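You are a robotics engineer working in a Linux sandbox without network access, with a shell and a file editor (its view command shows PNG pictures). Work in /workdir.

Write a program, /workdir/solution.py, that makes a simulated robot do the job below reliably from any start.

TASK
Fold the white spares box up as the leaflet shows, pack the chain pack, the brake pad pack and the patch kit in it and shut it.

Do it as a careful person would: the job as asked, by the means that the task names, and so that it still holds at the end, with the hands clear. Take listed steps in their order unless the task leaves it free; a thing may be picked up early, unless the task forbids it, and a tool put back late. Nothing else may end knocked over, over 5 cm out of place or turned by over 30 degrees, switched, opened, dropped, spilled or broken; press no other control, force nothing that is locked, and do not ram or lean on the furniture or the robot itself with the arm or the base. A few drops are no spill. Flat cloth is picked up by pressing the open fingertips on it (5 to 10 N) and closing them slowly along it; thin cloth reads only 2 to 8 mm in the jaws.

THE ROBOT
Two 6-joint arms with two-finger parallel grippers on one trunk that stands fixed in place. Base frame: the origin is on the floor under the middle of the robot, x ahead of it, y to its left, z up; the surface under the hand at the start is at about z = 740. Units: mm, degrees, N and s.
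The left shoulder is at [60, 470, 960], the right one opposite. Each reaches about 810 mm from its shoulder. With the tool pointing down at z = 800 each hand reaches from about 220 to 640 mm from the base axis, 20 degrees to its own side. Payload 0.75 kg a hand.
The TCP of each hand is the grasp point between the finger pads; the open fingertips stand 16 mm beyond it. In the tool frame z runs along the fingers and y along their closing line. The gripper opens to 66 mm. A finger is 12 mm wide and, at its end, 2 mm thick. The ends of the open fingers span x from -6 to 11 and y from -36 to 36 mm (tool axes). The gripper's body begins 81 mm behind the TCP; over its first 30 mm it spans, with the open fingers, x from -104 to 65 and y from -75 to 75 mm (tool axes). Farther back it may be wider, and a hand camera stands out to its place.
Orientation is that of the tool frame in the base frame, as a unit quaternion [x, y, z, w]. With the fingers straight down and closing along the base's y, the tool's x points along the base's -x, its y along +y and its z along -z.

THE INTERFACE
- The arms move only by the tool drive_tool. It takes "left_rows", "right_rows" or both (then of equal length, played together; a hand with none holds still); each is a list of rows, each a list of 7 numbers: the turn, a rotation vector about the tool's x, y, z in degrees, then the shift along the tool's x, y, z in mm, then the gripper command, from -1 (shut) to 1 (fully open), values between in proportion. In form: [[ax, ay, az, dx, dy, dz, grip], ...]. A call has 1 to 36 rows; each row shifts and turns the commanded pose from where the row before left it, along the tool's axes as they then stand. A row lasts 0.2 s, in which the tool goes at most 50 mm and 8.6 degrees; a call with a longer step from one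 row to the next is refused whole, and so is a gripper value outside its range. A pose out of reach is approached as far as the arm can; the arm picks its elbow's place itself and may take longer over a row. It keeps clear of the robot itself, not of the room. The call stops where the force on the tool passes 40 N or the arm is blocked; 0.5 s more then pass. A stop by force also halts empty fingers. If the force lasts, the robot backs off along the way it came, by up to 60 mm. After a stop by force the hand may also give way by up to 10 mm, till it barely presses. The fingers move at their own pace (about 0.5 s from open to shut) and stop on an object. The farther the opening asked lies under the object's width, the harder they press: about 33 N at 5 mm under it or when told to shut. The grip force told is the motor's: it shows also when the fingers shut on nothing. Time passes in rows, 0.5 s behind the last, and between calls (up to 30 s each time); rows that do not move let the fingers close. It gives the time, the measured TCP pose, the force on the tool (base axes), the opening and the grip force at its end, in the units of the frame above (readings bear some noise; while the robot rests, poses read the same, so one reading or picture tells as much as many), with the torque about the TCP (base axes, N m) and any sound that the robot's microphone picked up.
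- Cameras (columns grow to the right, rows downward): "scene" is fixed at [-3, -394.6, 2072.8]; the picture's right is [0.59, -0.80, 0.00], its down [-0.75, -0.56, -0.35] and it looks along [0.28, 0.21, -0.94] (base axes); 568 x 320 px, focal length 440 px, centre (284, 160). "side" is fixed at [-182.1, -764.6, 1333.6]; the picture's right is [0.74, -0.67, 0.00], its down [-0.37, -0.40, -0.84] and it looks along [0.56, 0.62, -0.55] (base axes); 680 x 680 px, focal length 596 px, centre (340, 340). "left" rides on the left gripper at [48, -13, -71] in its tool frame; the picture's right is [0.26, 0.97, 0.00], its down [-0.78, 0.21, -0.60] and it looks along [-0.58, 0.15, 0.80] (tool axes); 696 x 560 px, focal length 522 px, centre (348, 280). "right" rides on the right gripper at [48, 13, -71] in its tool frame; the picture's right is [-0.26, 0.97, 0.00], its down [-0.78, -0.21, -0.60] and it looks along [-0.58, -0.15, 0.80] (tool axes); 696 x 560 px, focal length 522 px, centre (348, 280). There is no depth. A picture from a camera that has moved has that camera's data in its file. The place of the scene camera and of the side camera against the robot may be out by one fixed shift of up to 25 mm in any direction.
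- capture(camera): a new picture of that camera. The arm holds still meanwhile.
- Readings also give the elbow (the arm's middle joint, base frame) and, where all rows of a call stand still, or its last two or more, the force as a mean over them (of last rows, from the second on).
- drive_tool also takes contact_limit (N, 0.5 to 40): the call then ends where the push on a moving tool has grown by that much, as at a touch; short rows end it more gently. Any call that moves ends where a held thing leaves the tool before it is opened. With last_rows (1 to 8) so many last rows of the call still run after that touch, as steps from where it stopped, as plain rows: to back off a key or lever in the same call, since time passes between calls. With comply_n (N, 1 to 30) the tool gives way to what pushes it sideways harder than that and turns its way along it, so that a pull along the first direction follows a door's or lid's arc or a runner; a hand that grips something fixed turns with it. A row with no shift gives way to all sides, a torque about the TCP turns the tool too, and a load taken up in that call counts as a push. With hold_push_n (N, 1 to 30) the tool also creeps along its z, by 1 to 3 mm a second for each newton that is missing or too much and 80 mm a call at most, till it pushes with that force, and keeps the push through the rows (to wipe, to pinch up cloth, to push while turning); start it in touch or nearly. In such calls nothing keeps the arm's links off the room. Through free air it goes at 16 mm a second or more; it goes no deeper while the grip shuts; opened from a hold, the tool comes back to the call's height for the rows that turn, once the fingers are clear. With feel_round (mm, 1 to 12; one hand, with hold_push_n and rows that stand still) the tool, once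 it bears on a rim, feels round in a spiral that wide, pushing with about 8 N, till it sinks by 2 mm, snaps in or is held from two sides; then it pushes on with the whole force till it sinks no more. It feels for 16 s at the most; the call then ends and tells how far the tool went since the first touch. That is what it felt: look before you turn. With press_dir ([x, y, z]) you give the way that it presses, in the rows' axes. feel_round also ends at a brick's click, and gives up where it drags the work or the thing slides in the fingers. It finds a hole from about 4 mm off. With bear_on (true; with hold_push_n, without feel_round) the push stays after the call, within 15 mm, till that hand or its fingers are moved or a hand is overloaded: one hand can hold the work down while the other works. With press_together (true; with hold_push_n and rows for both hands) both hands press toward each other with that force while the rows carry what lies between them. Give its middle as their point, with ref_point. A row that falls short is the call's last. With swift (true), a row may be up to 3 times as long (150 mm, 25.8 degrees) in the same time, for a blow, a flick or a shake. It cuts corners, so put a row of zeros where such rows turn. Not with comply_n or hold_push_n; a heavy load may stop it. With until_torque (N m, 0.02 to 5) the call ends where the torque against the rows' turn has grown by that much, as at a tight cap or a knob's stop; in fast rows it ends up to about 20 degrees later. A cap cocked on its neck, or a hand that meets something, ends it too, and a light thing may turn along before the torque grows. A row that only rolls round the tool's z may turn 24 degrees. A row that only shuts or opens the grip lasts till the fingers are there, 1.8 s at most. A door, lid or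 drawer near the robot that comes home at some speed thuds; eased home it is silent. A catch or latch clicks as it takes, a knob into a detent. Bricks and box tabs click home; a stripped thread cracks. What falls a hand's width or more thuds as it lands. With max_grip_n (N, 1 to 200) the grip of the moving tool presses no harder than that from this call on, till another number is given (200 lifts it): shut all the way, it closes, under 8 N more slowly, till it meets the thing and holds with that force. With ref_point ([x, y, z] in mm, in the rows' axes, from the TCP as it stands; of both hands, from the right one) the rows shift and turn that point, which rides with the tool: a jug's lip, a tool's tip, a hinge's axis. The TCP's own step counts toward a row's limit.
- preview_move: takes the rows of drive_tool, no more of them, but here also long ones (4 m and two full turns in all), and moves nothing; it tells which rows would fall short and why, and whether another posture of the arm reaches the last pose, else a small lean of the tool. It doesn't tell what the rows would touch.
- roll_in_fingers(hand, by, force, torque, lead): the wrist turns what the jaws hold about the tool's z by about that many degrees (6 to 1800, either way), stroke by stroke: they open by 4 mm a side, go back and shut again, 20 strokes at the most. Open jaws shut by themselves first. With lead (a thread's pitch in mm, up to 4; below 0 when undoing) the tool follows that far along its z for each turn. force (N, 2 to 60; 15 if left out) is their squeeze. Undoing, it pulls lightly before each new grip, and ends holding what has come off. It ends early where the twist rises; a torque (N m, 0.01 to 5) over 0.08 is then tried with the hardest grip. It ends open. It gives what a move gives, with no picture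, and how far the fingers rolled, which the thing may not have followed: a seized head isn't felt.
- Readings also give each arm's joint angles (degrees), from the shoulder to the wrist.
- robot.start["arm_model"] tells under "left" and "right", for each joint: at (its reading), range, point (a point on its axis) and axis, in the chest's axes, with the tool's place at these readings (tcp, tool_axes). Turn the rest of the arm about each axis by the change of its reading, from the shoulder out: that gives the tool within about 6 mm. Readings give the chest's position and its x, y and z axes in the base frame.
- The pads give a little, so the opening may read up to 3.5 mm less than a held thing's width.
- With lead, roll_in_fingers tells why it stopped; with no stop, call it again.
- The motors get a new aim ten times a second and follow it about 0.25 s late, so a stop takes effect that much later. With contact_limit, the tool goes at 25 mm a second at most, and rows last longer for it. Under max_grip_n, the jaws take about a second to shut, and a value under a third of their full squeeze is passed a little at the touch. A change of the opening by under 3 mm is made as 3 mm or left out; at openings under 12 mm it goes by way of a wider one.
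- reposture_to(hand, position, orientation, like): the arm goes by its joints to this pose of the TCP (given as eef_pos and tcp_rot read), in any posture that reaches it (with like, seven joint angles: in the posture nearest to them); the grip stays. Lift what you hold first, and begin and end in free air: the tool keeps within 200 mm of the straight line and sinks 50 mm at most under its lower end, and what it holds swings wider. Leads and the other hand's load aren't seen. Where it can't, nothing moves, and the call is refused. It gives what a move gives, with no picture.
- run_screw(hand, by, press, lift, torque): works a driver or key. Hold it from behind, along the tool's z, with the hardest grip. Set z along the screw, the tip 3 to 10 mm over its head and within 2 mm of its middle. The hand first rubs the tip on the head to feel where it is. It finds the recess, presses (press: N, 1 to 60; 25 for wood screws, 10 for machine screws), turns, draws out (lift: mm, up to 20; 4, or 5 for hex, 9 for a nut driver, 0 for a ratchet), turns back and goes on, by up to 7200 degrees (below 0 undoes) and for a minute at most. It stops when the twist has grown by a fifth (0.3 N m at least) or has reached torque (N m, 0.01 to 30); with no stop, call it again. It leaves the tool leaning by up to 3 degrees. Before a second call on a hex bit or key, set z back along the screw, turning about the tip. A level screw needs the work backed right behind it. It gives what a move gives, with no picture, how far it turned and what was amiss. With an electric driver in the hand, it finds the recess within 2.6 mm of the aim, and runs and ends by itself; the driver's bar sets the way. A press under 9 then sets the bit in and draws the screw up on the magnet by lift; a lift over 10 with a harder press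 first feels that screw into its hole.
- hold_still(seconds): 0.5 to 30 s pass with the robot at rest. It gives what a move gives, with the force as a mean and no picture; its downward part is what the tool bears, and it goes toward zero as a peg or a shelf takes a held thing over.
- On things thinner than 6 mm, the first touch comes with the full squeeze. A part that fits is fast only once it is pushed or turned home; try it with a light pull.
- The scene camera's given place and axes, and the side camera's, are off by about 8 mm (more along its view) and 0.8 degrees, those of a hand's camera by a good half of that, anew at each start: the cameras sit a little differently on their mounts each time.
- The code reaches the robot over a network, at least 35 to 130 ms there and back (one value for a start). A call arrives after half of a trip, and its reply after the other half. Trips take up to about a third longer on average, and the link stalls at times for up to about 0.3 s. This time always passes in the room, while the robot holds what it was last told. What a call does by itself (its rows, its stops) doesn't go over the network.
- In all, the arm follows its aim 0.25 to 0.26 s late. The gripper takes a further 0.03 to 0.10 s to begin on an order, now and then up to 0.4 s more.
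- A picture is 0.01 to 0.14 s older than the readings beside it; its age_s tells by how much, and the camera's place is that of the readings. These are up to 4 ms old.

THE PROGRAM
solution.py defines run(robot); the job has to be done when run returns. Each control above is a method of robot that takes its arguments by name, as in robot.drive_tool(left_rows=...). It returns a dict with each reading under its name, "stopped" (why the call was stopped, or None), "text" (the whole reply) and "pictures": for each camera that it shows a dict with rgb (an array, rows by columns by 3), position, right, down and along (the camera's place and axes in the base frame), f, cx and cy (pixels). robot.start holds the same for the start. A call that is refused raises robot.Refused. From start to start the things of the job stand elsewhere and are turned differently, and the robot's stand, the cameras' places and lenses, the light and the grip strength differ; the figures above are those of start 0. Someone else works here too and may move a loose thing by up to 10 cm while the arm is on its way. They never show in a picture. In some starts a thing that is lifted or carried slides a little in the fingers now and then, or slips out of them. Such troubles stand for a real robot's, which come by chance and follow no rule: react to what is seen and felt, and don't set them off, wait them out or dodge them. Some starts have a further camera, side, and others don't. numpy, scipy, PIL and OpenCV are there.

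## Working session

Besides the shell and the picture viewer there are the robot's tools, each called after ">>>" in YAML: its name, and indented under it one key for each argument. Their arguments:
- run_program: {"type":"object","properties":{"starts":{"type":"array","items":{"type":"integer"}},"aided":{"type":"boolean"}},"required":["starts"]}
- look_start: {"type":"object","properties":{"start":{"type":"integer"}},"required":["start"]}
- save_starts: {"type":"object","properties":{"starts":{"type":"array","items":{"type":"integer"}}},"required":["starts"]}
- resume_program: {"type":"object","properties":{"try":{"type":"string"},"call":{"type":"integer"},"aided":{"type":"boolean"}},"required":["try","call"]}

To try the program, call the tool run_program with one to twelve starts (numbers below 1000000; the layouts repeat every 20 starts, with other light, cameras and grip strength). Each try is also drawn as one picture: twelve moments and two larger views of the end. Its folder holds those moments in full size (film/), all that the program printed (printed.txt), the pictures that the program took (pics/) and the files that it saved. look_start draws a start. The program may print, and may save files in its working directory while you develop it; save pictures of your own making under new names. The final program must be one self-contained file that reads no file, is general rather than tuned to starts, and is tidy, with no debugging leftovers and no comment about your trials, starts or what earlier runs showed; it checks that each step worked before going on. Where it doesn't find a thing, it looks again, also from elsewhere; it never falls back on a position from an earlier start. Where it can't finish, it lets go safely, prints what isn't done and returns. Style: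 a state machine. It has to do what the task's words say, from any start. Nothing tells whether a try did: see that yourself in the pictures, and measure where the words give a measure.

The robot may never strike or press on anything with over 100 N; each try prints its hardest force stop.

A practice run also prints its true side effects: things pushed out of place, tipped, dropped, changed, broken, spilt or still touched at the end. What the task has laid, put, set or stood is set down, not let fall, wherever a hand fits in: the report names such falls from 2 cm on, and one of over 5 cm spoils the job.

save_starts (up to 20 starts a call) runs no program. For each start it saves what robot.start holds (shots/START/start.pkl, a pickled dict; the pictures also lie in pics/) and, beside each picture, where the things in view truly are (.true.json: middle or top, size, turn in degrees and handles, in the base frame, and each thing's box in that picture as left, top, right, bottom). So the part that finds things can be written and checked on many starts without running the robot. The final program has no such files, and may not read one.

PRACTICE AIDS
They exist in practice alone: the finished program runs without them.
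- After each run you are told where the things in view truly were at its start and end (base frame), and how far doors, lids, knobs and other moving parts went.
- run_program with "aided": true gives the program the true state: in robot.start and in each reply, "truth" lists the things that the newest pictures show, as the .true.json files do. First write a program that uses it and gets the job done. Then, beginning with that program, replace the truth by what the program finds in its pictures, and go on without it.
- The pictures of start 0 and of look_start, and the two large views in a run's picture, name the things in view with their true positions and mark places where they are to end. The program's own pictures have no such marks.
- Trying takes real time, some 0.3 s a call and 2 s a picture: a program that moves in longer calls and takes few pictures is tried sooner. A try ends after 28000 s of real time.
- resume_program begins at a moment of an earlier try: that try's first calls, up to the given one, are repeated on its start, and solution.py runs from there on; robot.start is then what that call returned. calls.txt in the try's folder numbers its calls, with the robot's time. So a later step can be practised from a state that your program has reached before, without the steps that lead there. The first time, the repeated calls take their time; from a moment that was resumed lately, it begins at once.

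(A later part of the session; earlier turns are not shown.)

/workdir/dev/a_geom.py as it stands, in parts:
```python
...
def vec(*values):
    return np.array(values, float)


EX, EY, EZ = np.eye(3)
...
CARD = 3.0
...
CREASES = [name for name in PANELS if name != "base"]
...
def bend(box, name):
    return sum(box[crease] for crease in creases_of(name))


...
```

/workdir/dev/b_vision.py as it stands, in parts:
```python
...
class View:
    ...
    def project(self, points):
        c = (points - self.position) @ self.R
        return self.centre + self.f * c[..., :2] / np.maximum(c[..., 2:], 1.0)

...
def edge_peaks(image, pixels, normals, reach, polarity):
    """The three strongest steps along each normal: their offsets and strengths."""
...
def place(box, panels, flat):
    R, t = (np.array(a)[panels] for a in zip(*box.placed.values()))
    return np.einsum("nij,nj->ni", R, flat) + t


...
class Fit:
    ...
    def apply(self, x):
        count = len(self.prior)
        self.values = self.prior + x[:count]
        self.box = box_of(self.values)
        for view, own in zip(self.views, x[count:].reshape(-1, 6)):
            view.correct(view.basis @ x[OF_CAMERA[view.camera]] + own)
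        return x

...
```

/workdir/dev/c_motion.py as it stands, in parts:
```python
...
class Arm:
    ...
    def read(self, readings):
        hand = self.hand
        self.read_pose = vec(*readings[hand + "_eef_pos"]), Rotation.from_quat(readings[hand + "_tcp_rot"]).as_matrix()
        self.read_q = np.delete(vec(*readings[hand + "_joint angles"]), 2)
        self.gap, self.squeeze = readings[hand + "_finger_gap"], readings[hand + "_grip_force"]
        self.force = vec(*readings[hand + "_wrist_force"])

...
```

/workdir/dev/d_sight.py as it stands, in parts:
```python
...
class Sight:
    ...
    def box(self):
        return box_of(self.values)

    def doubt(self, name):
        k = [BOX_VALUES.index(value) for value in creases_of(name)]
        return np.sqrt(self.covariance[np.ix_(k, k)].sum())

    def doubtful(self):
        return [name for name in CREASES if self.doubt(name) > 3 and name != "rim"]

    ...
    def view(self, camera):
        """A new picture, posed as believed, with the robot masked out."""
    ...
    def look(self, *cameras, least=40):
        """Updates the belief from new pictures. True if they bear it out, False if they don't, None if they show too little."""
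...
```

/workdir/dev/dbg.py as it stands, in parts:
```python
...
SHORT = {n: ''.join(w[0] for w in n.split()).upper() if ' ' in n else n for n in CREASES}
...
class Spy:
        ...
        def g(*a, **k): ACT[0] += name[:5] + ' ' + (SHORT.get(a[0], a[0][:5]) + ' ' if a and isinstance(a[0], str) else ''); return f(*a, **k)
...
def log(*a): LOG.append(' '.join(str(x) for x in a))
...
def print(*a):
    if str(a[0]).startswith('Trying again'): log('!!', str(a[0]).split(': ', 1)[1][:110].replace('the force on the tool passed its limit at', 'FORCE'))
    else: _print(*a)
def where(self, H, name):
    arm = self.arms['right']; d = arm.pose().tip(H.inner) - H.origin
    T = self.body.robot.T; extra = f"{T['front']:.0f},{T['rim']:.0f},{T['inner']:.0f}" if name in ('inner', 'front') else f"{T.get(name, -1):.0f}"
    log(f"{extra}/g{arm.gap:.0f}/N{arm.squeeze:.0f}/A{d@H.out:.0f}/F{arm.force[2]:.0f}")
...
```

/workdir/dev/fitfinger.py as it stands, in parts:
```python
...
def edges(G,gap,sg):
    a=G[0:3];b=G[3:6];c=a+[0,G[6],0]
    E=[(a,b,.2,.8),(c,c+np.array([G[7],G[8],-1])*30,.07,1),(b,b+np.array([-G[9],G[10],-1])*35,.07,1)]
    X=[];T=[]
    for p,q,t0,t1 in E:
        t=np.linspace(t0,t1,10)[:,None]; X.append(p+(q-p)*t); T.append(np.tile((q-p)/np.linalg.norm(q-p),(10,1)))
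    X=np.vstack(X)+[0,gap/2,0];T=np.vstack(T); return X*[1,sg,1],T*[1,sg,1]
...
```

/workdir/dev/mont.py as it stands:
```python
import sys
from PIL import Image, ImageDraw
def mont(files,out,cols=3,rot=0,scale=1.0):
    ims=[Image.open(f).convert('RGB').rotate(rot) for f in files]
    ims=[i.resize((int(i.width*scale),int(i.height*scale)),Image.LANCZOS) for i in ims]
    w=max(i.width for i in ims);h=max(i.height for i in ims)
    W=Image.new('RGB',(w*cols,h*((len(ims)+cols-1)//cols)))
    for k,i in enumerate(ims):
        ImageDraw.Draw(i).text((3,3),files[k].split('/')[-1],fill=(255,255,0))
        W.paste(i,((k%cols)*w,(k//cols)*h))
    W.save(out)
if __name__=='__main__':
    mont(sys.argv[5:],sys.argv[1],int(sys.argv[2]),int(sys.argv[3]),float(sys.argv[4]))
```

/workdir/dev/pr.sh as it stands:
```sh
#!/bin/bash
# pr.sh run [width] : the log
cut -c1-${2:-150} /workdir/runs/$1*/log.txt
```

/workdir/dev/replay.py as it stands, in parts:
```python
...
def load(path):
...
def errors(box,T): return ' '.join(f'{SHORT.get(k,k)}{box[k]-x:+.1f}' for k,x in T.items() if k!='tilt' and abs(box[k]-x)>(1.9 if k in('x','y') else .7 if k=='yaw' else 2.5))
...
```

>>> resume_program:
  try: "082_start4"
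  call: 545
  aided: true

```text
start 4: the program ran to its end; ended at 1324 s after 19 calls; force stops 0; side effects: spares box lid is still touched; spares box flap is still touched; picture: runs/083_start4/film.png
truly, at the start (base frame, mm): white spares box middle [393.0, -241.0, 741.0], turned -169.0 degrees; chain pack middle [471.0, 88.0, 759.0], turned -78.0 degrees; white spares box inside top [394.0, -242.0, 743.0], turned -169.0 degrees; brake pad pack middle [385.0, 72.0, 758.0], turned -82.0 degrees; patch kit middle [301.0, 57.0, 758.0], turned -85.0 degrees; spares board middle [385.0, 72.0, 744.0], turned -80.0 degrees; white spares box inner wall middle [360.0, -76.0, 741.0], turned to -0.0 degrees (shut 90.0, open 0.0); white spares box right side middle [272.0, -265.0, 741.0], turned to 0.0 degrees (shut 90.0, open 0.0); white spares box right back ear middle [294.0, -370.0, 741.0], turned to 0.0 degrees (shut 90.0, open 0.0); white spares box back wall middle [415.0, -347.0, 741.0], turned to -0.0 degrees (shut 90.0, open 0.0); white spares box wall top middle [366.0, -105.0, 741.0], turned to -0.0 degrees (shut 90.0, open 0.0); white spares box front wall middle [372.0, -134.0, 741.0], turned to -0.0 degrees (shut 90.0, open 0.0); white spares box right front ear middle [251.0, -160.0, 741.0], turned to -0.0 degrees (shut 90.0, open 0.0); white spares box right lid wing middle [326.0, -473.0, 741.0], turned to 0.0 degrees (shut 90.0, open 0.0); white spares box lid middle [435.0, -448.0, 741.0], turned to 0.0 degrees (shut 90.0, open 0.0); white spares box left front ear middle [492.0, -111.0, 741.0], turned to -0.0 degrees (shut 90.0, open 0.0)
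truly, at the end (base frame, mm): white spares box middle [354.0, -132.0, 741.0], turned 178.0 degrees; brake pad pack middle [299.0, -121.0, 752.0], turned -91.0 degrees; white spares box lid flap middle [356.0, -64.0, 825.0], turned to 87.0 degrees (shut 90.0, open 0.0); white spares box lid middle [354.0, -145.0, 820.0], turned to 74.8 degrees (shut 90.0, open 0.0); white spares box wall top middle [357.0, -53.0, 795.0], turned to 83.1 degrees (shut 90.0, open 0.0); white spares box inner wall middle [357.0, -57.0, 769.0], turned to 96.1 degrees (shut 90.0, open 0.0); white spares box front wall middle [357.0, -50.0, 768.0], turned to 89.5 degrees (shut 90.0, open 0.0); white spares box right lid wing middle [264.0, -132.0, 802.0], turned to 95.8 degrees (shut 90.0, open 0.0); white spares box right side middle [257.0, -128.0, 768.0], turned to 89.4 degrees (shut 90.0, open 0.0); white spares box back wall middle [351.0, -215.0, 768.0], turned to 85.8 degrees (shut 90.0, open 0.0); spares board middle [385.0, 72.0, 744.0], turned -80.0 degrees; box leaflet middle [672.0, -281.0, 873.0], turned -86.0 degrees
truly, parts that move: white spares box inner wall turns from 90 (shut) to 0 (open) degrees: -0 at the start, -1.4 to 109 on the way, 96.1 at the end; white spares box right side turns from 90 (shut) to 0 (open) degrees: 0 at the start, 0 to 148.2 on the way, 89.4 at the end; white spares box right back ear turns from 90 (shut) to 0 (open) degrees: 0 at the start, -27.9 to 157.9 on the way, 92.8 at the end; white spares box back wall turns from 90 (shut) to 0 (open) degrees: -0 at the start, -0.9 to 90.6 on the way, 85.8 at the end; white spares box wall top turns from 90 (shut) to 0 (open) degrees: -0 at the start, -0.1 to 125.4 on the way, 83.1 at the end; white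 spares box front wall turns from 90 (shut) to 0 (open) degrees: -0 at the start, -3.3 to 90.5 on the way, 89.5 at the end; white spares box right front ear turns from 90 (shut) to 0 (open) degrees: -0 at the start, -27.8 to 150.1 on the way, 89.6 at the end; white spares box right lid wing turns from 90 (shut) to 0 (open) degrees: 0 at the start, 0 to 160.5 on the way, 95.8 at the end
```

```bash
cd /workdir/dev; ./pr.sh 083_start4 200; cd ../runs/083_start4/pics; F=$(ls *.png | tail -4); echo $F; python3 /workdir/dev/mont.py /tmp/m.png 4 0 0.5 $F
```

```text
90,67,64 y-119 on flap r=26 off=1 err [1. 0. 0.] x-8 1:91,67,64/y-119 [-1.  1.]
90,68,73 y-119 on flap r=23 off=0 err [ 3. -1.  3.] x-8 flap-8
86,73,80 y-119 on flap r=24 off=1 err [ 3. -1.  3.] x-8 back+4 lid-5 flap-16
86,74,88 y-123 on flap r=21 off=1 err [ 1. -2.  4.] x-8 back+4 lid-6 flap-24
86,75,87 y-131 on flap r=18 off=1 err [-1. -5.  5.] x-8 y+10 back+4 lid-7 flap-23
x=354 y=-132 yaw=-2 inner=96 NS=89 NBE=93 back=86 rim=83 front=90 NFE=90 NW=96 lid=75 FFE=90 flap=87 FW=95 FS=89 FBE=93
613_left.png 620_left.png 621_right.png 622_side.png
```

View /tmp/m.png

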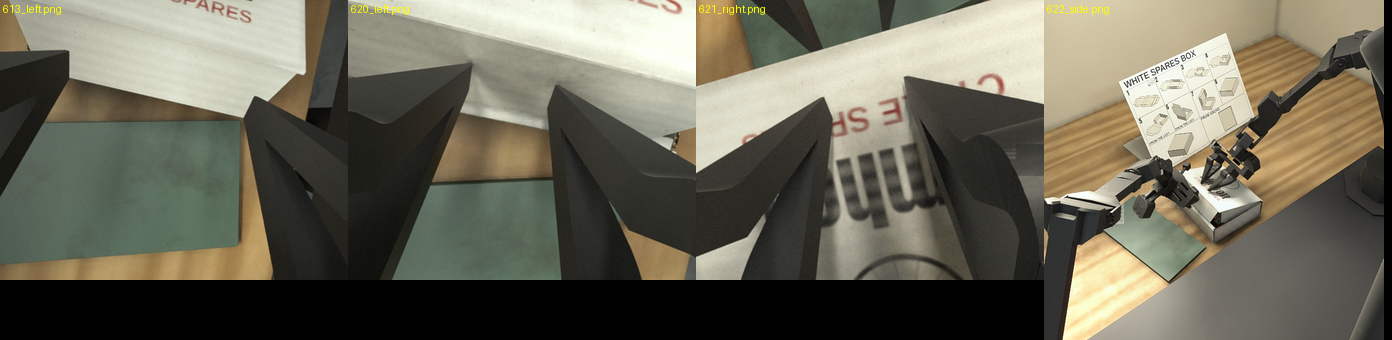

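```bash
cd /workdir/dev
grep -v '^\s*$' b_vision.py; cat bench.py
```

```text
# ---------------------------------------------------------------- pictures
def sample(image, pixels, order=1):
    return map_coordinates(image, [pixels[..., 1] - 0.5, pixels[..., 0] - 0.5], order=order, cval=np.nan)
class View:
    """A picture with its camera's pose, which is uncertain by `doubt` (mm, degrees) about `pivot`."""
    def __init__(self, picture, R, position, pivot=None, doubt=(3.0, 0.5)):
        self.rgb = picture["rgb"].astype(np.float32)
        self.f, self.centre = picture["f"], vec(picture["cx"], picture["cy"])
        self.R0, self.position0 = R, np.asarray(position, float)
        self.pivot = self.position0 if pivot is None else pivot
        self.doubt = np.repeat(np.asarray(doubt, float), 3)
        self.hidden = np.zeros(self.rgb.shape[:2], np.float32)
        self.card = cv2.GaussianBlur(np.log(self.rgb[..., 2] + 25), (0, 0), 0.8)
        self.correct(np.zeros(6))
    def correct(self, error):
        self.error = error
        turn = from_rotvec(error[3:])
        self.R = turn @ self.R0
        self.position = self.pivot + turn @ (self.position0 - self.pivot) + error[:3]
    def project(self, points):
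        c = (points - self.position) @ self.R
        return self.centre + self.f * c[..., :2] / np.maximum(c[..., 2:], 1.0)
    def on_plane(self, pixels, z):
        pixels = (np.asarray(pixels, float) - self.centre) / self.f
        rays = np.concatenate([pixels, np.ones(pixels.shape[:-1] + (1,))], -1) @ self.R.T
        return self.position + rays * (z - self.position[2]) / rays[..., 2:]
    def hide(self, parts, margin):
        """Marks what these convex parts cover."""
        mask = np.zeros(self.hidden.shape, np.uint8)
        for part in parts:
            depth = (part - self.position) @ self.R[:, 2] - 8
            ahead, behind = np.flatnonzero(depth > 0), np.flatnonzero(depth <= 0)
            if len(ahead):
                cuts = [part[i] + (part[j] - part[i]) * depth[i] / (depth[i] - depth[j]) for i in ahead for j in behind]
                pixels = self.project(np.vstack([part[ahead], *cuts])).clip(-2e4, 2e4)
                cv2.fillConvexPoly(mask, cv2.convexHull(pixels.astype(np.int32)), 1)
        self.hidden = np.maximum(self.hidden, cv2.dilate(mask, np.ones((2 * margin + 1,) * 2, np.uint8)))
    def shows(self, pixels):
        return sample(self.hidden, pixels, 0) == 0
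def edge_peaks(image, pixels, normals, reach, polarity):
    """The three strongest steps along each normal: their offsets and strengths."""
    offsets = np.arange(-reach - 1, reach + 1.1, 0.5 if reach < 12 else 1.0)
    step = offsets[1] - offsets[0]
    slope = np.gradient(sample(image, pixels[:, None] + normals[:, None] * offsets[:, None]), step, axis=1)
    slope = np.nan_to_num(np.where(polarity[:, None] == 0, abs(slope), slope * polarity[:, None]))
    before, here, after = slope[:, :-2], slope[:, 1:-1], slope[:, 2:]
    peaks = np.where((here > before) & (here >= after) & (here > 0), here, 0)
    best = np.argsort(-peaks, axis=1)[:, :3]
    before, here, after, strength = (np.take_along_axis(a, best, 1) for a in (before, here, after, peaks))
    shift = 0.5 * (before - after) / np.minimum(before - 2 * here + after, -1e-9)
    return offsets[1:-1][best] + step * shift.clip(-1, 1), strength
# ---------------------------------------------------------------- where a hand's camera really sits
MOUNT = {hand: (frame(vec(-0.5772, -0.153 * s, 0.8021), vec(-0.7753, -0.2057 * s, -0.5971)), vec(48.1, 12.7 * s, -70.7))
         for hand, s in MIRROR.items()}
FINGER_EDGES = [((5.8, 0.18, 16.68), (-0.7, 0.08, 16.48)), ((7.8, 3.1, 14.7), (13.7, 14.7, -13.3)),
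                ((-3.1, 0.3, 14.0), (-14.7, 3.5, -18.6))]
def find_mount(hand, picture, gap):
    """The camera's pose in the tool frame, from the outlines of the open fingers, and the share that fits."""
    t = np.linspace(0, 1, 12)[:, None]
    points = np.vstack([np.add(a, np.subtract(b, a) * t) for a, b in FINGER_EDGES]) + (0, gap / 2, 0)
    along = np.repeat([unit(np.subtract(b, a)) for a, b in FINGER_EDGES], len(t), 0)
    points, along = (np.vstack([a * (1, -1, 1), a]) for a in (points, along))
    view = View(picture, *MOUNT[hand], doubt=(3.5, 0.4))
    bright = cv2.GaussianBlur(np.log(view.rgb.max(2) + 25), (0, 0), 0.8)
    pixels = view.project(points)
    middles = np.repeat(pixels.reshape(2, -1, 2).mean(1), len(points) // 2, 0)
    normals = unit((view.project(points + 0.1 * along) - pixels)[:, ::-1] * (-1, 1))
    normals *= np.sign(((pixels - middles) * normals).sum(1))[:, None]
    coarse = cv2.GaussianBlur(bright, (0, 0), 2.5)
    shifts = cuboid(*[np.arange(-12, 12.1, 1.0)] * 3)
    tried = view.project(points[::2] - shifts[:, None])
    steps = np.nan_to_num(sample(coarse, tried + 4 * normals[::2]) - sample(coarse, tried - 4 * normals[::2]))
    view.correct(np.r_[shifts[np.tanh(3 * steps).sum(1).argmax()], 0, 0, 0])
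    for reach in (10, 5, 3):
        pixels = view.project(points)
        offsets, strength = edge_peaks(bright, pixels, normals, reach, np.ones(len(points)))
        found = pixels + normals * offsets[:, :1]
        for _ in range(4):
            miss = ((found - view.project(points)) * normals).sum(1)
            weight = (strength[:, 0] > 0.02) / (1 + (4 * miss / reach) ** 2) ** 2 / 0.4 ** 2
            J = view_jacobian(view, points, pixel_gradient(view, points, normals))
            H = J.T @ (J * weight[:, None]) + np.diag(view.doubt ** -2)
            view.correct(view.error + np.linalg.solve(H, J.T @ (weight * miss) - view.error / view.doubt ** 2))
    return (view.R, view.position), np.mean((abs(miss) < 1.2) & (strength[:, 0] > 0.02))
def pixel_gradient(view, points, normals):
    """How far each point's picture moves along its normal when the point moves."""
    c = (points - view.position) @ view.R
    inward = -(normals * c[:, :2]).sum(1) / c[:, 2]
    return np.column_stack([normals, inward]) * (view.f / c[:, 2:]) @ view.R.T
def view_jacobian(view, points, gradient):
    return -np.hstack([gradient, np.radians(np.cross(points - view.pivot, gradient))])
# ---------------------------------------------------------------- fitting the box to pictures
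def make_edge_points():
    """Points along the panels' outlines: panel, flat place, outward direction and the crease they lie on, if any."""
    rows = []
    for index, (name, (_, _, _, outline)) in enumerate(PANELS.items()):
        creases = [c for c in CREASES if c == name or PANELS[c][0] == name]
        for loop in [outline] + (SLOTS if name == "base" else []):
            for a, b in zip(loop, np.roll(loop, -1, 0)):
                length, along = np.linalg.norm(b - a), unit(b - a)
                on = [c for c in creases if max(abs(np.cross(vec(*p, CARD / 2) - PANELS[c][1], PANELS[c][2])[2])
                                                for p in (a, b)) < 0.1]
                if length > 8:
                    for t in np.linspace(3, length - 3, max(2, int(length / 5))):
                        rows.append((index, *(a + along * t), along[1], -along[0], CREASES.index(on[0]) if on else -1))
    rows = np.array(rows)
    flat = np.column_stack([rows[:, 1:3], np.full(len(rows), CARD / 2)])
    return rows[:, 0].astype(int), flat, np.column_stack([rows[:, 3:5], np.zeros(len(rows))]), rows[:, 5].astype(int)
EDGE_PANEL, EDGE_FLAT, EDGE_OUT, EDGE_CREASE = make_edge_points()
def carries(crease, panel):
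    return panel is not None and (panel == crease or carries(crease, PANELS[panel][0]))
CARRIED = {crease: np.array([carries(crease, panel) for panel in PANELS]) for crease in CREASES}
def inside(outline, points):
    a, b = outline, np.roll(outline, -1, 0)
    x, y = points[:, :1], points[:, 1:2]
    crosses = (a[:, 1] > y) != (b[:, 1] > y)
    return (crosses & (x < a[:, 0] + (y - a[:, 1]) * (b[:, 0] - a[:, 0]) / (b[:, 1] - a[:, 1] + 1e-9))).sum(1) % 2 == 1
def first_hit(box, eye, targets):
    """For each ray from the eye through a target: how far beyond the target it meets card, and which panel."""
    distance = np.linalg.norm(targets - eye, axis=1)
    rays = (targets - eye) / distance[:, None]
    nearest, which = np.full(len(targets), np.inf), np.full(len(targets), -1)
    for index, (name, (R, t)) in enumerate(box.placed.items()):
        start, local = (eye - t) @ R, rays @ R
        outline = PANELS[name][3]
        for w in (0, CARD):
            length = (w - start[2]) / np.where(abs(local[:, 2]) < 1e-6, 1e-6, local[:, 2])
            spot = start[:2] + local[:, :2] * length[:, None]
            hit = (length > 0) & (length < nearest) & (spot > outline.min(0)).all(1) & (spot < outline.max(0)).all(1)
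            hit[hit] = inside(outline, spot[hit])
            if name == "base":
                hit[hit] = ~(inside(SLOTS[0], spot[hit]) | inside(SLOTS[1], spot[hit]))
            nearest[hit], which[hit] = length[hit], index
    return nearest - distance, which
def place(box, panels, flat):
    R, t = (np.array(a)[panels] for a in zip(*box.placed.values()))
    return np.einsum("nij,nj->ni", R, flat) + t
class Edges:
    """The outlines of the box's faces that a view should show."""
    def __init__(self, box, view, everywhere=False):
        panel, flat, out, crease = EDGE_PANEL, EDGE_FLAT, EDGE_OUT, EDGE_CREASE
        middle = place(box, panel, flat)
        outward = place(box, panel, flat + out) - middle
        up = place(box, panel, flat + EZ) - middle
        to_eye = unit(view.position - middle)
        facing = (up * to_eye).sum(1)
        flat = flat + EZ * (np.sign(facing) * CARD / 2)[:, None]
        points = place(box, panel, flat)
        pixels = view.project(points)
        keep = (abs(facing) > 0.06) & ((points - view.position) @ view.R[:, 2] > 20) & (crease < 0)
        keep &= everywhere | view.shows(pixels)
        panel, flat, points, pixels, outward, up, to_eye = (a[keep] for a in (panel, flat, points, pixels, outward, up, to_eye))
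        normals = unit((view.project(points + np.cross(up, outward)) - pixels)[:, ::-1] * (-1, 1))
        normals *= np.sign(((view.project(points + outward) - pixels) * normals).sum(1))[:, None]
        clear = first_hit(box, view.position, points - 0.6 * outward)[0] > -1.0
        across = unit(outward - to_eye * (outward * to_eye).sum(1)[:, None])
        beyond, behind = first_hit(box, view.position, points + 1.2 * across)
        cut_face = (outward * to_eye).sum(1) > 0.3
        clear &= beyond > -2.0
        clear &= (behind < 0) | (behind == panel) | (beyond > 4) | cut_face
        self.polarity = np.where((behind < 0) | cut_face, -1, 0)[clear]
        self.panel, self.flat, self.points, self.outward, self.pixels, self.normals = (
            a[clear] for a in (panel, flat, points, across, pixels, normals))
def box_jacobian(box, panels, points, gradient):
    columns = [gradient, np.radians(np.cross(points - box.origin, gradient))]
    for name in CREASES:
        point, axis = box.crease(name)
        columns.append(np.radians((np.cross(axis, points - point) * gradient).sum(1)) * CARRIED[name][panels])
    return np.column_stack(columns)
def search_bench(box, view, reach, turn, step):
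    """The place on the bench, within this reach and turn, where the box's outline fits the picture best."""
    edges = Edges(box, view, everywhere=True)
    chosen = np.flatnonzero(edges.polarity)
    chosen = chosen[::max(1, len(chosen) // 120)]
    points, outward = edges.points[chosen] - box.origin, edges.outward[chosen]
    depth = max(100.0, (box.origin - view.position) @ view.R[:, 2])
    blurred = cv2.GaussianBlur(view.card, (0, 0), max(0.8, 0.45 * step * view.f / depth))
    blurred[view.hidden > 0] = np.nan
    offsets = np.arange(-(reach // step), reach // step + 1) * step
    shifts = cuboid(offsets, offsets, (0,))
    best = (-np.inf, None)
    turn_step = step / 3.5
    for angle in np.arange(-(turn // turn_step), turn // turn_step + 1) * turn_step:
        R = rot(EZ, angle)
        within, without = (sample(blurred, view.project(box.origin + (points + side * outward) @ R.T + shifts[:, None]), 0)
                           for side in (-step, step))
        scores = np.nan_to_num(np.tanh(4 * (within - without)) - 0.25).sum(1)
        if scores.max() > best[0]:
            best = (scores.max(), vec(*shifts[scores.argmax(), :2], angle))
    return best[1]
BOX_VALUES = Box.POSE + CREASES
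CAMERAS = HANDS + ("scene", "side")
OF_CAMERA = {name: slice(len(BOX_VALUES) + 6 * k, len(BOX_VALUES) + 6 * k + 6) for k, name in enumerate(CAMERAS)}
def box_of(values):
    return Box(**dict(zip(BOX_VALUES, values)))
class Fit:
    """Refines a belief (the box's values and the cameras' errors, with their covariance) on the edges in some views.
    Each view has a `camera`, and a `basis` that turns a change of that camera's six values into one of its pose.
    """
    def __init__(self, values, covariance, views, start, reaches):
        self.prior, self.views, count = values, views, len(values)
        stiffness = np.diag(np.concatenate([np.zeros(count)] + [view.doubt ** -2.0 for view in views]))
        stiffness[:count, :count] = np.linalg.inv(covariance)
        x = self.apply(np.r_[start - values, np.zeros(6 * len(views))])
        for reach in reaches:
            found = [self.candidates(view, reach) for view in views]
            for scale in reach * vec(0.6, 0.4, 0.27, 0.2):
                terms = [self.terms(k, *found[k], scale) for k in range(len(views))]
                J, miss, weight, self.hit = (np.concatenate(parts) for parts in zip(*terms))
                H = stiffness + J.T @ (J * weight[:, None])
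                x = self.apply(x + np.linalg.solve(H, J.T @ (weight * miss) - stiffness @ x))
        self.covariance = np.linalg.inv(H)[:count, :count]
        self.edges = [edges for edges, _, _ in found] #dev
        self.panel = np.concatenate([edges.panel for edges, _, _ in found])
        self.outline = np.concatenate([edges.polarity != 0 for edges, _, _ in found])
        self.count, self.sought = int((self.hit & self.outline).sum()), int(self.outline.sum())
        self.share = self.count / max(1, self.sought)
        self.surprise = x @ stiffness @ x
        self.merit = self.hit.sum() - 0.7 * (self.sought - self.count) - 0.25 * (~self.hit & ~self.outline).sum() - self.surprise / 2
    def apply(self, x):
        count = len(self.prior)
        self.values = self.prior + x[:count]
        self.box = box_of(self.values)
        for view, own in zip(self.views, x[count:].reshape(-1, 6)):
            view.correct(view.basis @ x[OF_CAMERA[view.camera]] + own)
        return x
    def candidates(self, view, reach):
        edges = Edges(self.box, view)
        offsets, strength = edge_peaks(view.card, edges.pixels, edges.normals, reach, edges.polarity)
        ends = edges.pixels[:, None] + edges.normals[:, None] * offsets[..., None]
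        return edges, offsets, np.where(view.shows(ends), np.clip((strength - 0.006) / 0.03, 0, 1), 0)
    def terms(self, k, edges, offsets, strength, scale):
        """For each edge point of a view: how it moves with the values, its miss, its weight, and whether it was found."""
        view, count = self.views[k], len(self.prior)
        points = place(self.box, edges.panel, edges.flat)
        slack = 0.4 * view.f / np.linalg.norm(points - view.position, axis=1)
        misses = offsets - ((view.project(points) - edges.pixels) * edges.normals).sum(1)[:, None]
        spread = np.hypot(scale, slack)
        weights = strength / (1 + (misses / spread[:, None]) ** 2) ** 2
        best = weights.argmax(1)[:, None]
        miss, weight, seen = (np.take_along_axis(a, best, 1)[:, 0] for a in (misses, weights, strength))
        gradient = pixel_gradient(view, points, edges.normals)
        J = np.zeros((len(points), count + 6 * len(self.views)))
        J[:, :len(BOX_VALUES)] = box_jacobian(self.box, edges.panel, points, gradient)
        J[:, count + 6 * k:count + 6 * k + 6] = by_view = view_jacobian(view, points, gradient)
        J[:, OF_CAMERA[view.camera]] = by_view @ view.basis
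        return J, miss, weight / (2 * spread) ** 2, (abs(miss) < 1.0 + 1.5 * slack) & (seen > 0.1)
    def bears_out(self, crease):
        """Whether the edges of what hangs on this crease were found."""
        own = CARRIED[crease][self.panel]
        return self.hit[own].sum() >= max(6, 0.6 * (own & self.outline).sum())
"""bench.py [-v] run-glob ... : refits logged looks unseeded; lists those that fail or end wrong"""
import sys,os
os.environ['OMP_NUM_THREADS']='1'; os.environ['OPENBLAS_NUM_THREADS']='1'
from replay import *
from multiprocessing import Pool
def one(p):
    S,d=load(p); T=d['T']
    def err(): return {k:S.box[k]-x for k,x in T.items() if k!='tilt' and abs(S.box[k]-x)>max(4 if k in 'xy' else 1.5 if k=='yaw' else 5,0)}
    e0=err(); d0={k:S.doubt(k) for k in e0}; t=time.process_time(); ok=S.look(*d['pics'],**d['kw']); t=time.process_time()-t; e1=err(); f=S.fit
    bad={k:x for k,x in e1.items() if abs(x)>3*S.doubt(k) and (k not in e0 or abs(e0[k])<3.5*d0[k])}
    s=lambda e,dd: ' '.join(f'{SHORT.get(k,k)}{x:+.0f}~{dd(k):.0f}' for k,x in e.items())
    return bool(ok),bool(bad),t,f"{p.split('/')[-2].replace('_start','s')}/{p[-7:-4]}{''.join(c[0] for c in d['pics'])} {ok} {f.count} {f.share:.2f} | {s(e0,d0.get) if len(e0)<7 else 'many'} | {s(e1,S.doubt) if ok else ''}"
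if __name__=='__main__':
    cv2.setNumThreads(1)
    ps=sorted(p for g in sys.argv[1:] if g[0]!='-' for p in glob.glob(f'/workdir/runs/{g}/look_*.pkl'))
    R=Pool(2).map(one,ps)
    for ok,bad,t,s in R:
        if '-q' not in sys.argv and (not ok or bad or '-v' in sys.argv): print(s)
    print(len(R),'looks; nofit',sum(not r[0] for r in R),'wrong',sum(r[0] and r[1] for r in R),'mean s',round(np.mean([r[2] for r in R]),2))
```

```bash
cd /workdir/dev; ls ../runs/082_start6/look_57* ../runs/082_start4/look_5[5-8]* | xargs -n1 basename | tr '\n' ' '; python3 replay.py /tmp/m.png 082_start6/575 082_start4/566 082_start4/580
```

```text
look_550.pkl look_555.pkl look_566.pkl look_568.pkl look_573.pkl look_580.pkl look_584.pkl look_588.pkl look_575.pkl 082_start6/look_575.pkl True 81 0.83 5 | before yaw-1.5 lid-6.7 flap+2.9 | after lid-22.9 flap+3.3
082_start4/look_566.pkl True 73 0.7 5 | before x-9.1 y+15.6 back+23.7 lid+11.6 FBE+3.3 | after x-9.7 y-3.6 yaw+0.8 back+23.9 lid+12.3 FBE+3.3
082_start4/look_580.pkl False 29 0.46 12 | before x-23.3 y-36.0 yaw+1.2 NS-2.6 back+28.5 lid+13.2 FS-2.6 | after x-4.8 y-22.1 yaw-5.4 NS-3.0 back+29.7 lid+17.0 FS-3.0
```

View /tmp/m.png

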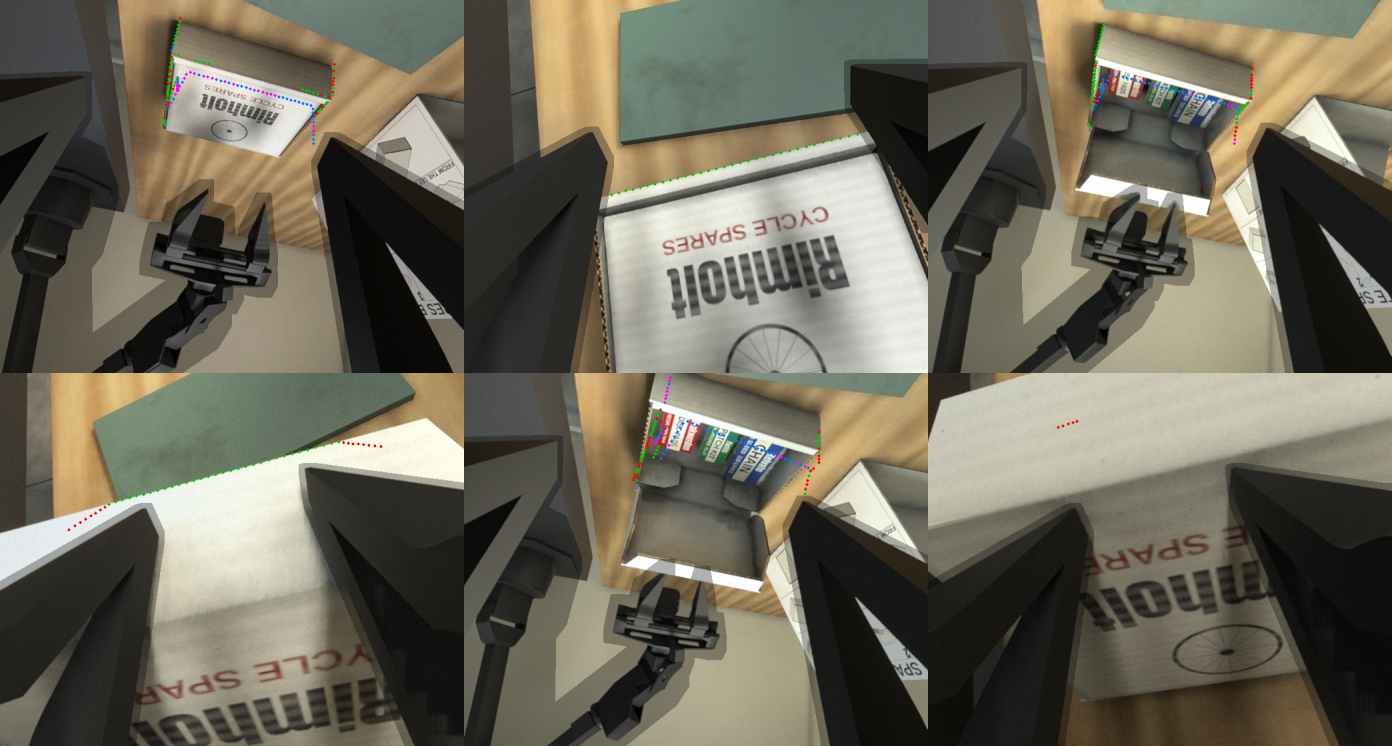

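```bash
cd /workdir/dev; cp b_vision.py old_b_vision_c10.py.txt; cat > bench.py <<'E'
"""bench.py [-v|-q] run-glob ... : refits logged looks unseeded; lists those that fail or end wrong"""
import sys,os
os.environ['OMP_NUM_THREADS']='1'; os.environ['OPENBLAS_NUM_THREADS']='1'
from replay import *
from multiprocessing import Pool
for a in sys.argv[1:]:
    if '=' in a: exec(a)
def one(p):
    S,d=load(p); T=d['T']
    if 'x' not in T or d['state']['n']<22: return None
    def err():
        e={k:S.box[k]-x for k,x in T.items() if k not in('tilt','rim','inner')}
        if 'inner' in T and 'rim' in T: e['inner']=bend(S.box,'inner')-T['inner']-T['rim']
        return e
    lim=lambda k: 12 if k in 'xy' else 2.2 if k=='yaw' else 6 if k=='inner' else 4
    e0=err(); d0={k:S.doubt(k) for k in e0}
    if any(abs(x)>lim(k)+3*d0[k] for k,x in e0.items()): return None
    t=time.process_time(); ok=S.look(*d['pics'],**d['kw']); t=time.process_time()-t; e1=err(); f=S.fit
    bad={k:x for k,x in e1.items() if abs(x)>max(lim(k),3*S.doubt(k)) and (abs(e0[k])<3*d0[k] or abs(x)>abs(e0[k])+2)}
    fresh=[abs(e1[k]) for k in e1 if k in CREASES and d0[k]>3 and S.doubt(k)<3]
    s=lambda e,dd: ' '.join(f'{SHORT.get(k,k)}{e[k]:+.0f}~{dd(k):.0f}' for k in (bad or [k for k in e if abs(e[k])>lim(k)]))
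    return ok,bool(bad),t,f"{p.split('/')[-2].replace('_start','s')}/{p[-7:-4]}{''.join(c[0] for c in d['pics'])} {ok} {f.count} {f.share:.2f} | {s(e0,d0.get)} | {s(e1,S.doubt) if ok else ''}",fresh,len(S.doubtful())>0 and len(d['pics'])>1,f.share,e1['yaw']
if __name__=='__main__':
    cv2.setNumThreads(1)
    ps=sorted(p for g in sys.argv[1:] if g[0]!='-' and '=' not in g for p in glob.glob(f'/workdir/runs/{g}/look_*.pkl'))
    R=[r for r in Pool(2).map(one,ps,4) if r]
    for ok,bad,t,s,*_ in R:
        if '-q' not in sys.argv and (ok is False or bad or '-v' in sys.argv): print(s)
    F=np.concatenate([r[4] for r in R])
    print(len(R),'looks; false',sum(r[0] is False for r in R),'none',sum(r[0] is None for r in R),'wrong',sum(r[1] for r in R),'open',sum(r[5] for r in R),'fresh',len(F),np.percentile(F,(50,90,99)).round(2).tolist(),
          'share',np.percentile([r[6] for r in R if r[0] is not None],(2,10,50)).round(2).tolist(),'yaw',np.std([r[7] for r in R]).round(2),'s',round(np.mean([r[2] for r in R]),2))
E
ls -d ../runs/07[45]* ../runs/082*| while read d; do echo -n "$(basename $d):$(ls $d/look_* | wc -l) "; done; time python3 bench.py '082*' 075_start3 '074*'
```

```text
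074_start1:58 075_start2:128 075_start3:116 075_start4:36 075_start5:40 082_start2:80 082_start4:166 082_start5:151 082_start6:120 074s1/749lr True 44 0.81 | lid-4~8 | lid-19~2
075s3/192r True 61 0.97 | NBE-13~16 | NBE-4~1
075s3/221r True 26 0.70 | NBE-4~2 | NBE-4~1
075s3/572lr True 85 0.84 | y-21~9 | y-16~2
082s2/202r True 84 0.94 | NFE-9~16 | NFE-16~1
082s4/407lr True 187 0.87 | NW-4~14 | NW+6~1
082s4/621lr True 286 0.82 | inner+2~12 | inner+8~1
082s4/662lr False 154 0.50 | x-26~573 y-52~573 yaw-9~143 NW+5~8 lid+19~9 FW+4~8 inner+8~8 | 
082s4/674lrs True 273 0.68 | NW+5~11 lid+19~12 inner+8~11 | NW-12~1 lid+22~2 inner+8~2
082s4/746lrs True 321 0.81 | inner+7~12 | inner+12~2
082s5/218r True 50 0.98 | NBE-4~1 | NBE-4~1
082s5/597rs False 66 0.41 | x+46~40 y+126~40 yaw+12~10 | 
082s5/650r False 23 0.48 | x+46~40 y+126~40 yaw+12~10 | 
082s5/655lr False 123 0.41 | x+46~41 y+126~41 yaw+12~11 | 
082s5/660lrs False 194 0.45 | x+46~43 y+126~43 yaw+12~11 | 
082s5/667lr True 222 0.78 | NFE+0~8 | NFE+5~1
082s5/676lr True 241 0.79 | NFE+5~2 | NFE+5~1
082s6/575lr True 81 0.83 | lid-7~8 | lid-23~2
610 looks; false 5 none 26 wrong 13 open 36 fresh 258 [0.5, 1.83, 16.87] share [0.75, 0.86, 0.98] yaw 1.48 s 0.84
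real	4m26.760s
user	8m15.346s
sys	0m29.512s
```

```bash
cd /workdir/dev; python3 - <<'E'
s=open('b_vision.py').read()
s=s.replace('''        self.card = cv2.GaussianBlur(np.log(self.rgb[..., 2] + 25), (0, 0), 0.8)
''','''        red, self.light = (cv2.GaussianBlur(np.log(self.rgb[..., k] + 25), (0, 0), 0.8) for k in (0, 2))
        self.card = (self.light - LAM * red) * (1 + LAM / 2)
''')
s=s.replace('''        flat = flat + EZ * (np.sign(facing) * CARD / 2)[:, None]
''','''        fold = (crease >= 0) & (facing < 0) & (vec(*(box[name] for name in CREASES))[crease] > FOLD)
        flat = flat + EZ * (np.sign(facing) * CARD / 2)[:, None] + out * fold[:, None] * OUTS
''')
s=s.replace('''> 20) & (crease < 0)
''','''> 20) & (fold | (crease < 0))
''')
s=s.replace('''        panel, flat, points, pixels, outward, up, to_eye = (a[keep] for a in (panel, flat, points, pixels, outward, up, to_eye))
''','''        panel, flat, fold, points, pixels, outward, up, to_eye = (
            a[keep] for a in (panel, flat, fold, points, pixels, outward, up, to_eye))
''')
s=s.replace('''        self.polarity = np.where((behind < 0) | cut_face, -1, 0)[clear]
''','''        self.polarity = np.where((behind < 0) | (cut_face & ~fold), -1, 0)[clear]
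''')
s=s.replace('''        offsets, strength = edge_peaks(view.card, edges.pixels, edges.normals, reach, edges.polarity)
''','''        offsets, strength = (np.where(edges.polarity[:, None], *pair) for pair in zip(*(
            edge_peaks(image, edges.pixels, edges.normals, reach, edges.polarity) for image in (view.card, view.light))))
''')
s=s.replace('''        self.merit = self.hit.sum() - 0.7 * (self.sought - self.count) - 0.25 * (~self.hit & ~self.outline).sum() - self.surprise / 2
''','''        self.merit = (self.count - MISS * (self.sought - self.count) - self.surprise / 2
                      + np.where(self.hit, H0, -M0)[~self.outline].sum())
''')
s=s.replace('''def sample(image''','''LAM, FOLD, OUTS, MISS, H0, M0 = 0.0, 25, 1.0, 0.7, 1.0, 0.25


def sample(image''',1)
open('b_vision.py','w').write(s)
E
python3 replay.py /tmp/m.png 082_start6/575 075_start3/572 082_start4/407; for o in "LAM=0;H0=.5;M0=.5" "LAM=.6;H0=.5;M0=.5"; do python3 bench.py "$o" 082_start6 075_start3 082_start2 '074*'; done
```

```text
082_start6/look_575.pkl None 133 0.61 2 | before yaw-1.5 lid-6.7 flap+2.9 | after flap+2.6
075_start3/look_572.pkl True 170 0.82 6 | before x+2.1 y-20.7 inner-4.1 rim+6.5 lid-6.0 | after x+4.0 y-15.3 inner-3.7 rim+6.4 lid-8.9
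082_start4/look_407.pkl True 223 0.88 4 | before x-11.0 NW-4.2 | after x-8.3 y-2.8 front-2.7 NW+5.4
074s1/596lr True 231 0.90 | NBE+4~2 | NBE+4~1
074s1/613lr True 242 0.95 | NBE+4~2 | NBE+4~1
074s1/630lr True 289 0.89 | NBE+4~2 | NBE+5~1
074s1/639lr True 241 0.86 | NBE+4~2 flap-15~10 | NBE+4~1 flap-12~4
074s1/648lr True 323 0.95 | NBE+4~1 | NBE+4~1
074s1/749lr True 197 0.88 | back+3~2 | back+5~0
075s3/192r True 61 0.97 | NBE-13~16 | NBE-4~1
075s3/221r True 26 0.70 | NBE-4~2 | NBE-4~1
075s3/294lr True 302 0.85 | front+0~6 | front+9~1
075s3/381lr True 273 0.86 | front+2~2 | front+5~1
075s3/572lr True 170 0.82 | y-21~9 lid-6~8 | y-15~1 lid-9~1
075s3/578lr True 238 0.83 | lid+7~4 | lid+10~0
075s3/588lr True 249 0.81 | flap+1~2 | flap-4~1
082s2/202r True 84 0.94 | NFE-9~16 | NFE-16~1
082s6/272lr True 295 0.86 | front-1~3 inner+10~13 | front-5~1 inner+10~2
082s6/395lr True 235 0.84 | y-3~8 | y-12~1
082s6/438lr True 275 0.81 | front+1~2 | front+5~1
082s6/473lr True 244 0.81 | front+2~2 | front+6~0
345 looks; false 0 none 4 wrong 18 open 5 fresh 138 [0.51, 3.3, 10.0] share [0.75, 0.82, 0.97] yaw 0.61 s 0.45
074s1/596lr True 231 0.90 | NBE+4~2 | NBE+4~1
074s1/613lr True 242 0.95 | NBE+4~2 | NBE+4~1
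074s1/630lr True 289 0.89 | NBE+4~2 | NBE+5~1
074s1/639lr True 241 0.86 | NBE+4~2 flap-15~10 | NBE+4~1 flap-12~4
074s1/648lr True 323 0.95 | NBE+4~1 | NBE+4~1
074s1/749lr True 197 0.88 | back+3~2 | back+5~0
075s3/192r True 61 0.97 | NBE-13~16 | NBE-4~1
075s3/221r True 26 0.70 | NBE-4~2 | NBE-4~1
075s3/294lr True 302 0.85 | front+0~6 | front+9~1
075s3/381lr True 273 0.86 | front+2~2 | front+5~1
075s3/572lr True 170 0.82 | y-21~9 lid-6~8 | y-15~1 lid-9~1
075s3/578lr True 238 0.83 | lid+7~4 | lid+10~0
075s3/588lr True 249 0.81 | flap+1~2 | flap-4~1
082s2/202r True 84 0.94 | NFE-9~16 | NFE-16~1
082s6/272lr True 295 0.86 | front-1~3 inner+10~13 | front-5~1 inner+10~2
082s6/395lr True 235 0.84 | y-3~8 | y-12~1
082s6/438lr True 275 0.81 | front+1~2 | front+5~1
082s6/473lr True 244 0.81 | front+2~2 | front+6~0
345 looks; false 0 none 4 wrong 18 open 5 fresh 138 [0.51, 3.3, 10.0] share [0.75, 0.82, 0.97] yaw 0.61 s 0.41
```

View /tmp/m.png

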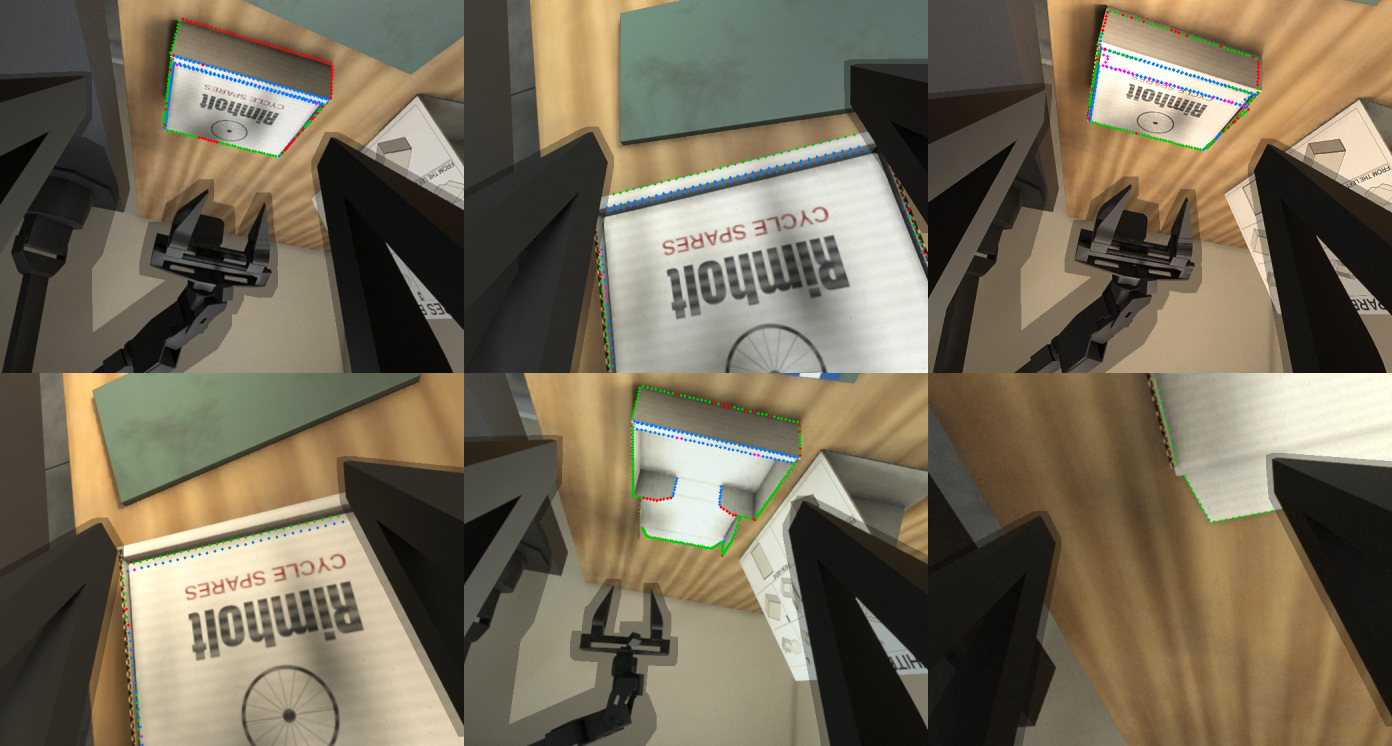

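```bash
cd /workdir/dev; sed -i "s/if '=' in a: exec(a)/if '=' in a: import replay; exec(a,replay.__dict__)/" bench.py; for o in "FOLD=999;H0=.5;M0=.5" "FOLD=999;LAM=.6;H0=.5;M0=.5" "LAM=.6;H0=.5;M0=.5" "LAM=.8;H0=.5;M0=.5"; do echo $o; python3 bench.py -q "$o" 082_start6 075_start3 082_start2 '074*'; done
```

```text
FOLD=999;H0=.5;M0=.5
345 looks; false 0 none 6 wrong 6 open 12 fresh 130 [0.41, 1.22, 17.69] share [0.8, 0.87, 0.98] yaw 0.61 s 0.3
FOLD=999;LAM=.6;H0=.5;M0=.5
345 looks; false 0 none 6 wrong 4 open 10 fresh 132 [0.4, 1.29, 18.64] share [0.81, 0.9, 0.99] yaw 0.61 s 0.28
LAM=.6;H0=.5;M0=.5
345 looks; false 0 none 1 wrong 14 open 2 fresh 140 [0.49, 2.21, 6.3] share [0.83, 0.9, 0.98] yaw 0.61 s 0.31
LAM=.8;H0=.5;M0=.5
345 looks; false 0 none 0 wrong 13 open 3 fresh 140 [0.43, 1.93, 5.71] share [0.83, 0.91, 0.98] yaw 0.61 s 0.28
```

```bash
cd /workdir/dev; sed -i 's/^LAM, FOLD, OUTS, MISS, H0, M0 = .*/LAM, FOLD, OUTS, MISS, H0, M0 = 0.75, 25, 1.0, 0.7, 0.5, 0.5/' b_vision.py; python3 bench.py 082_start6 075_start3 082_start2 '074*'; cat > zoom.py <<'E'
"""zoom.py RUN/NNN view x0 y0 x1 y1 ... : true-pose-free zoom of a refit"""
import sys
a=sys.argv[1:]; sys.argv=sys.argv[:1]
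from replay import *
ims=[]
while a:
    p,k,*r=a[:6]; a=a[6:]; x0,y0,x1,y1=map(int,r); run,n=p.split('/')
    S,d=load(glob.glob(f'/workdir/runs/{run}*/look_{n}.pkl')[0]); ok=S.look(*d['pics'],**d['kw']); f=S.fit; print(p,ok,errors(f.box,d['T']))
    f.apply(np.r_[f.values-f.prior,np.zeros(6*len(f.views))]); k=int(k); v,e=f.views[k],f.edges[k]; n0=sum(len(x.panel) for x in f.edges[:k]); z=660/(x1-x0)
    im=cv2.resize(v.rgb[y0:y1,x0:x1].astype(np.uint8),(660,int((y1-y0)*z)),interpolation=cv2.INTER_CUBIC)
    for i,q in enumerate((v.project(place(f.box,e.panel,e.flat))-(x0,y0))*z):
        cv2.circle(im,(int(q[0]),int(q[1])),2,((255,0,0) if e.polarity[i] else (255,0,255)) if not f.hit[n0+i] else (0,200,0) if e.polarity[i] else (0,120,255),-1)
    ims.append(im)
h=max(i.shape[0] for i in ims); Image.fromarray(np.hstack([np.pad(i,((0,h-i.shape[0]),(0,0),(0,0))) for i in ims])).save('/tmp/m.png')
E
python3 zoom.py 075_start3/294 0 200 100 560 380 082_start6/473 0 220 10 540 300
```

```text
074s1/521lr True 318 0.95 | FW-25~10 | FW-4~1
074s1/604lr True 295 0.93 | NBE+4~2 | NBE+4~1
074s1/613lr True 248 0.97 | NBE+4~2 | NBE+5~1
074s1/622lr True 237 1.00 | NBE+4~1 | NBE+5~1
074s1/630lr True 293 0.94 | NBE+4~2 | NBE+5~1
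074s1/639lr True 272 0.98 | NBE+4~2 | NBE+4~1
074s1/648lr True 325 0.97 | NBE+4~1 | NBE+4~1
074s1/679lr True 255 0.71 | NBE+4~2 | NBE+5~1
074s1/749lr True 207 0.95 | back+3~2 lid-4~8 | back+4~1 lid+4~1
075s3/221r True 25 0.69 | NBE-4~2 | NBE-4~1
075s3/578lr True 213 0.84 | lid+7~4 | lid+7~2
075s3/588lr True 256 0.76 | lid+8~4 | lid+6~1
082s2/183r True 87 0.91 | FFE-9~16 | FFE+5~1
082s6/575lr True 185 0.83 | back+2~2 lid-7~8 | back+5~1 lid-5~1
345 looks; false 0 none 0 wrong 14 open 2 fresh 141 [0.43, 2.12, 5.67] share [0.84, 0.91, 0.98] yaw 0.61 s 0.26
075_start3/294 True x-2.5 inner-7.1 rim+5.5
082_start6/473 True y-3.5 yaw-0.8
```

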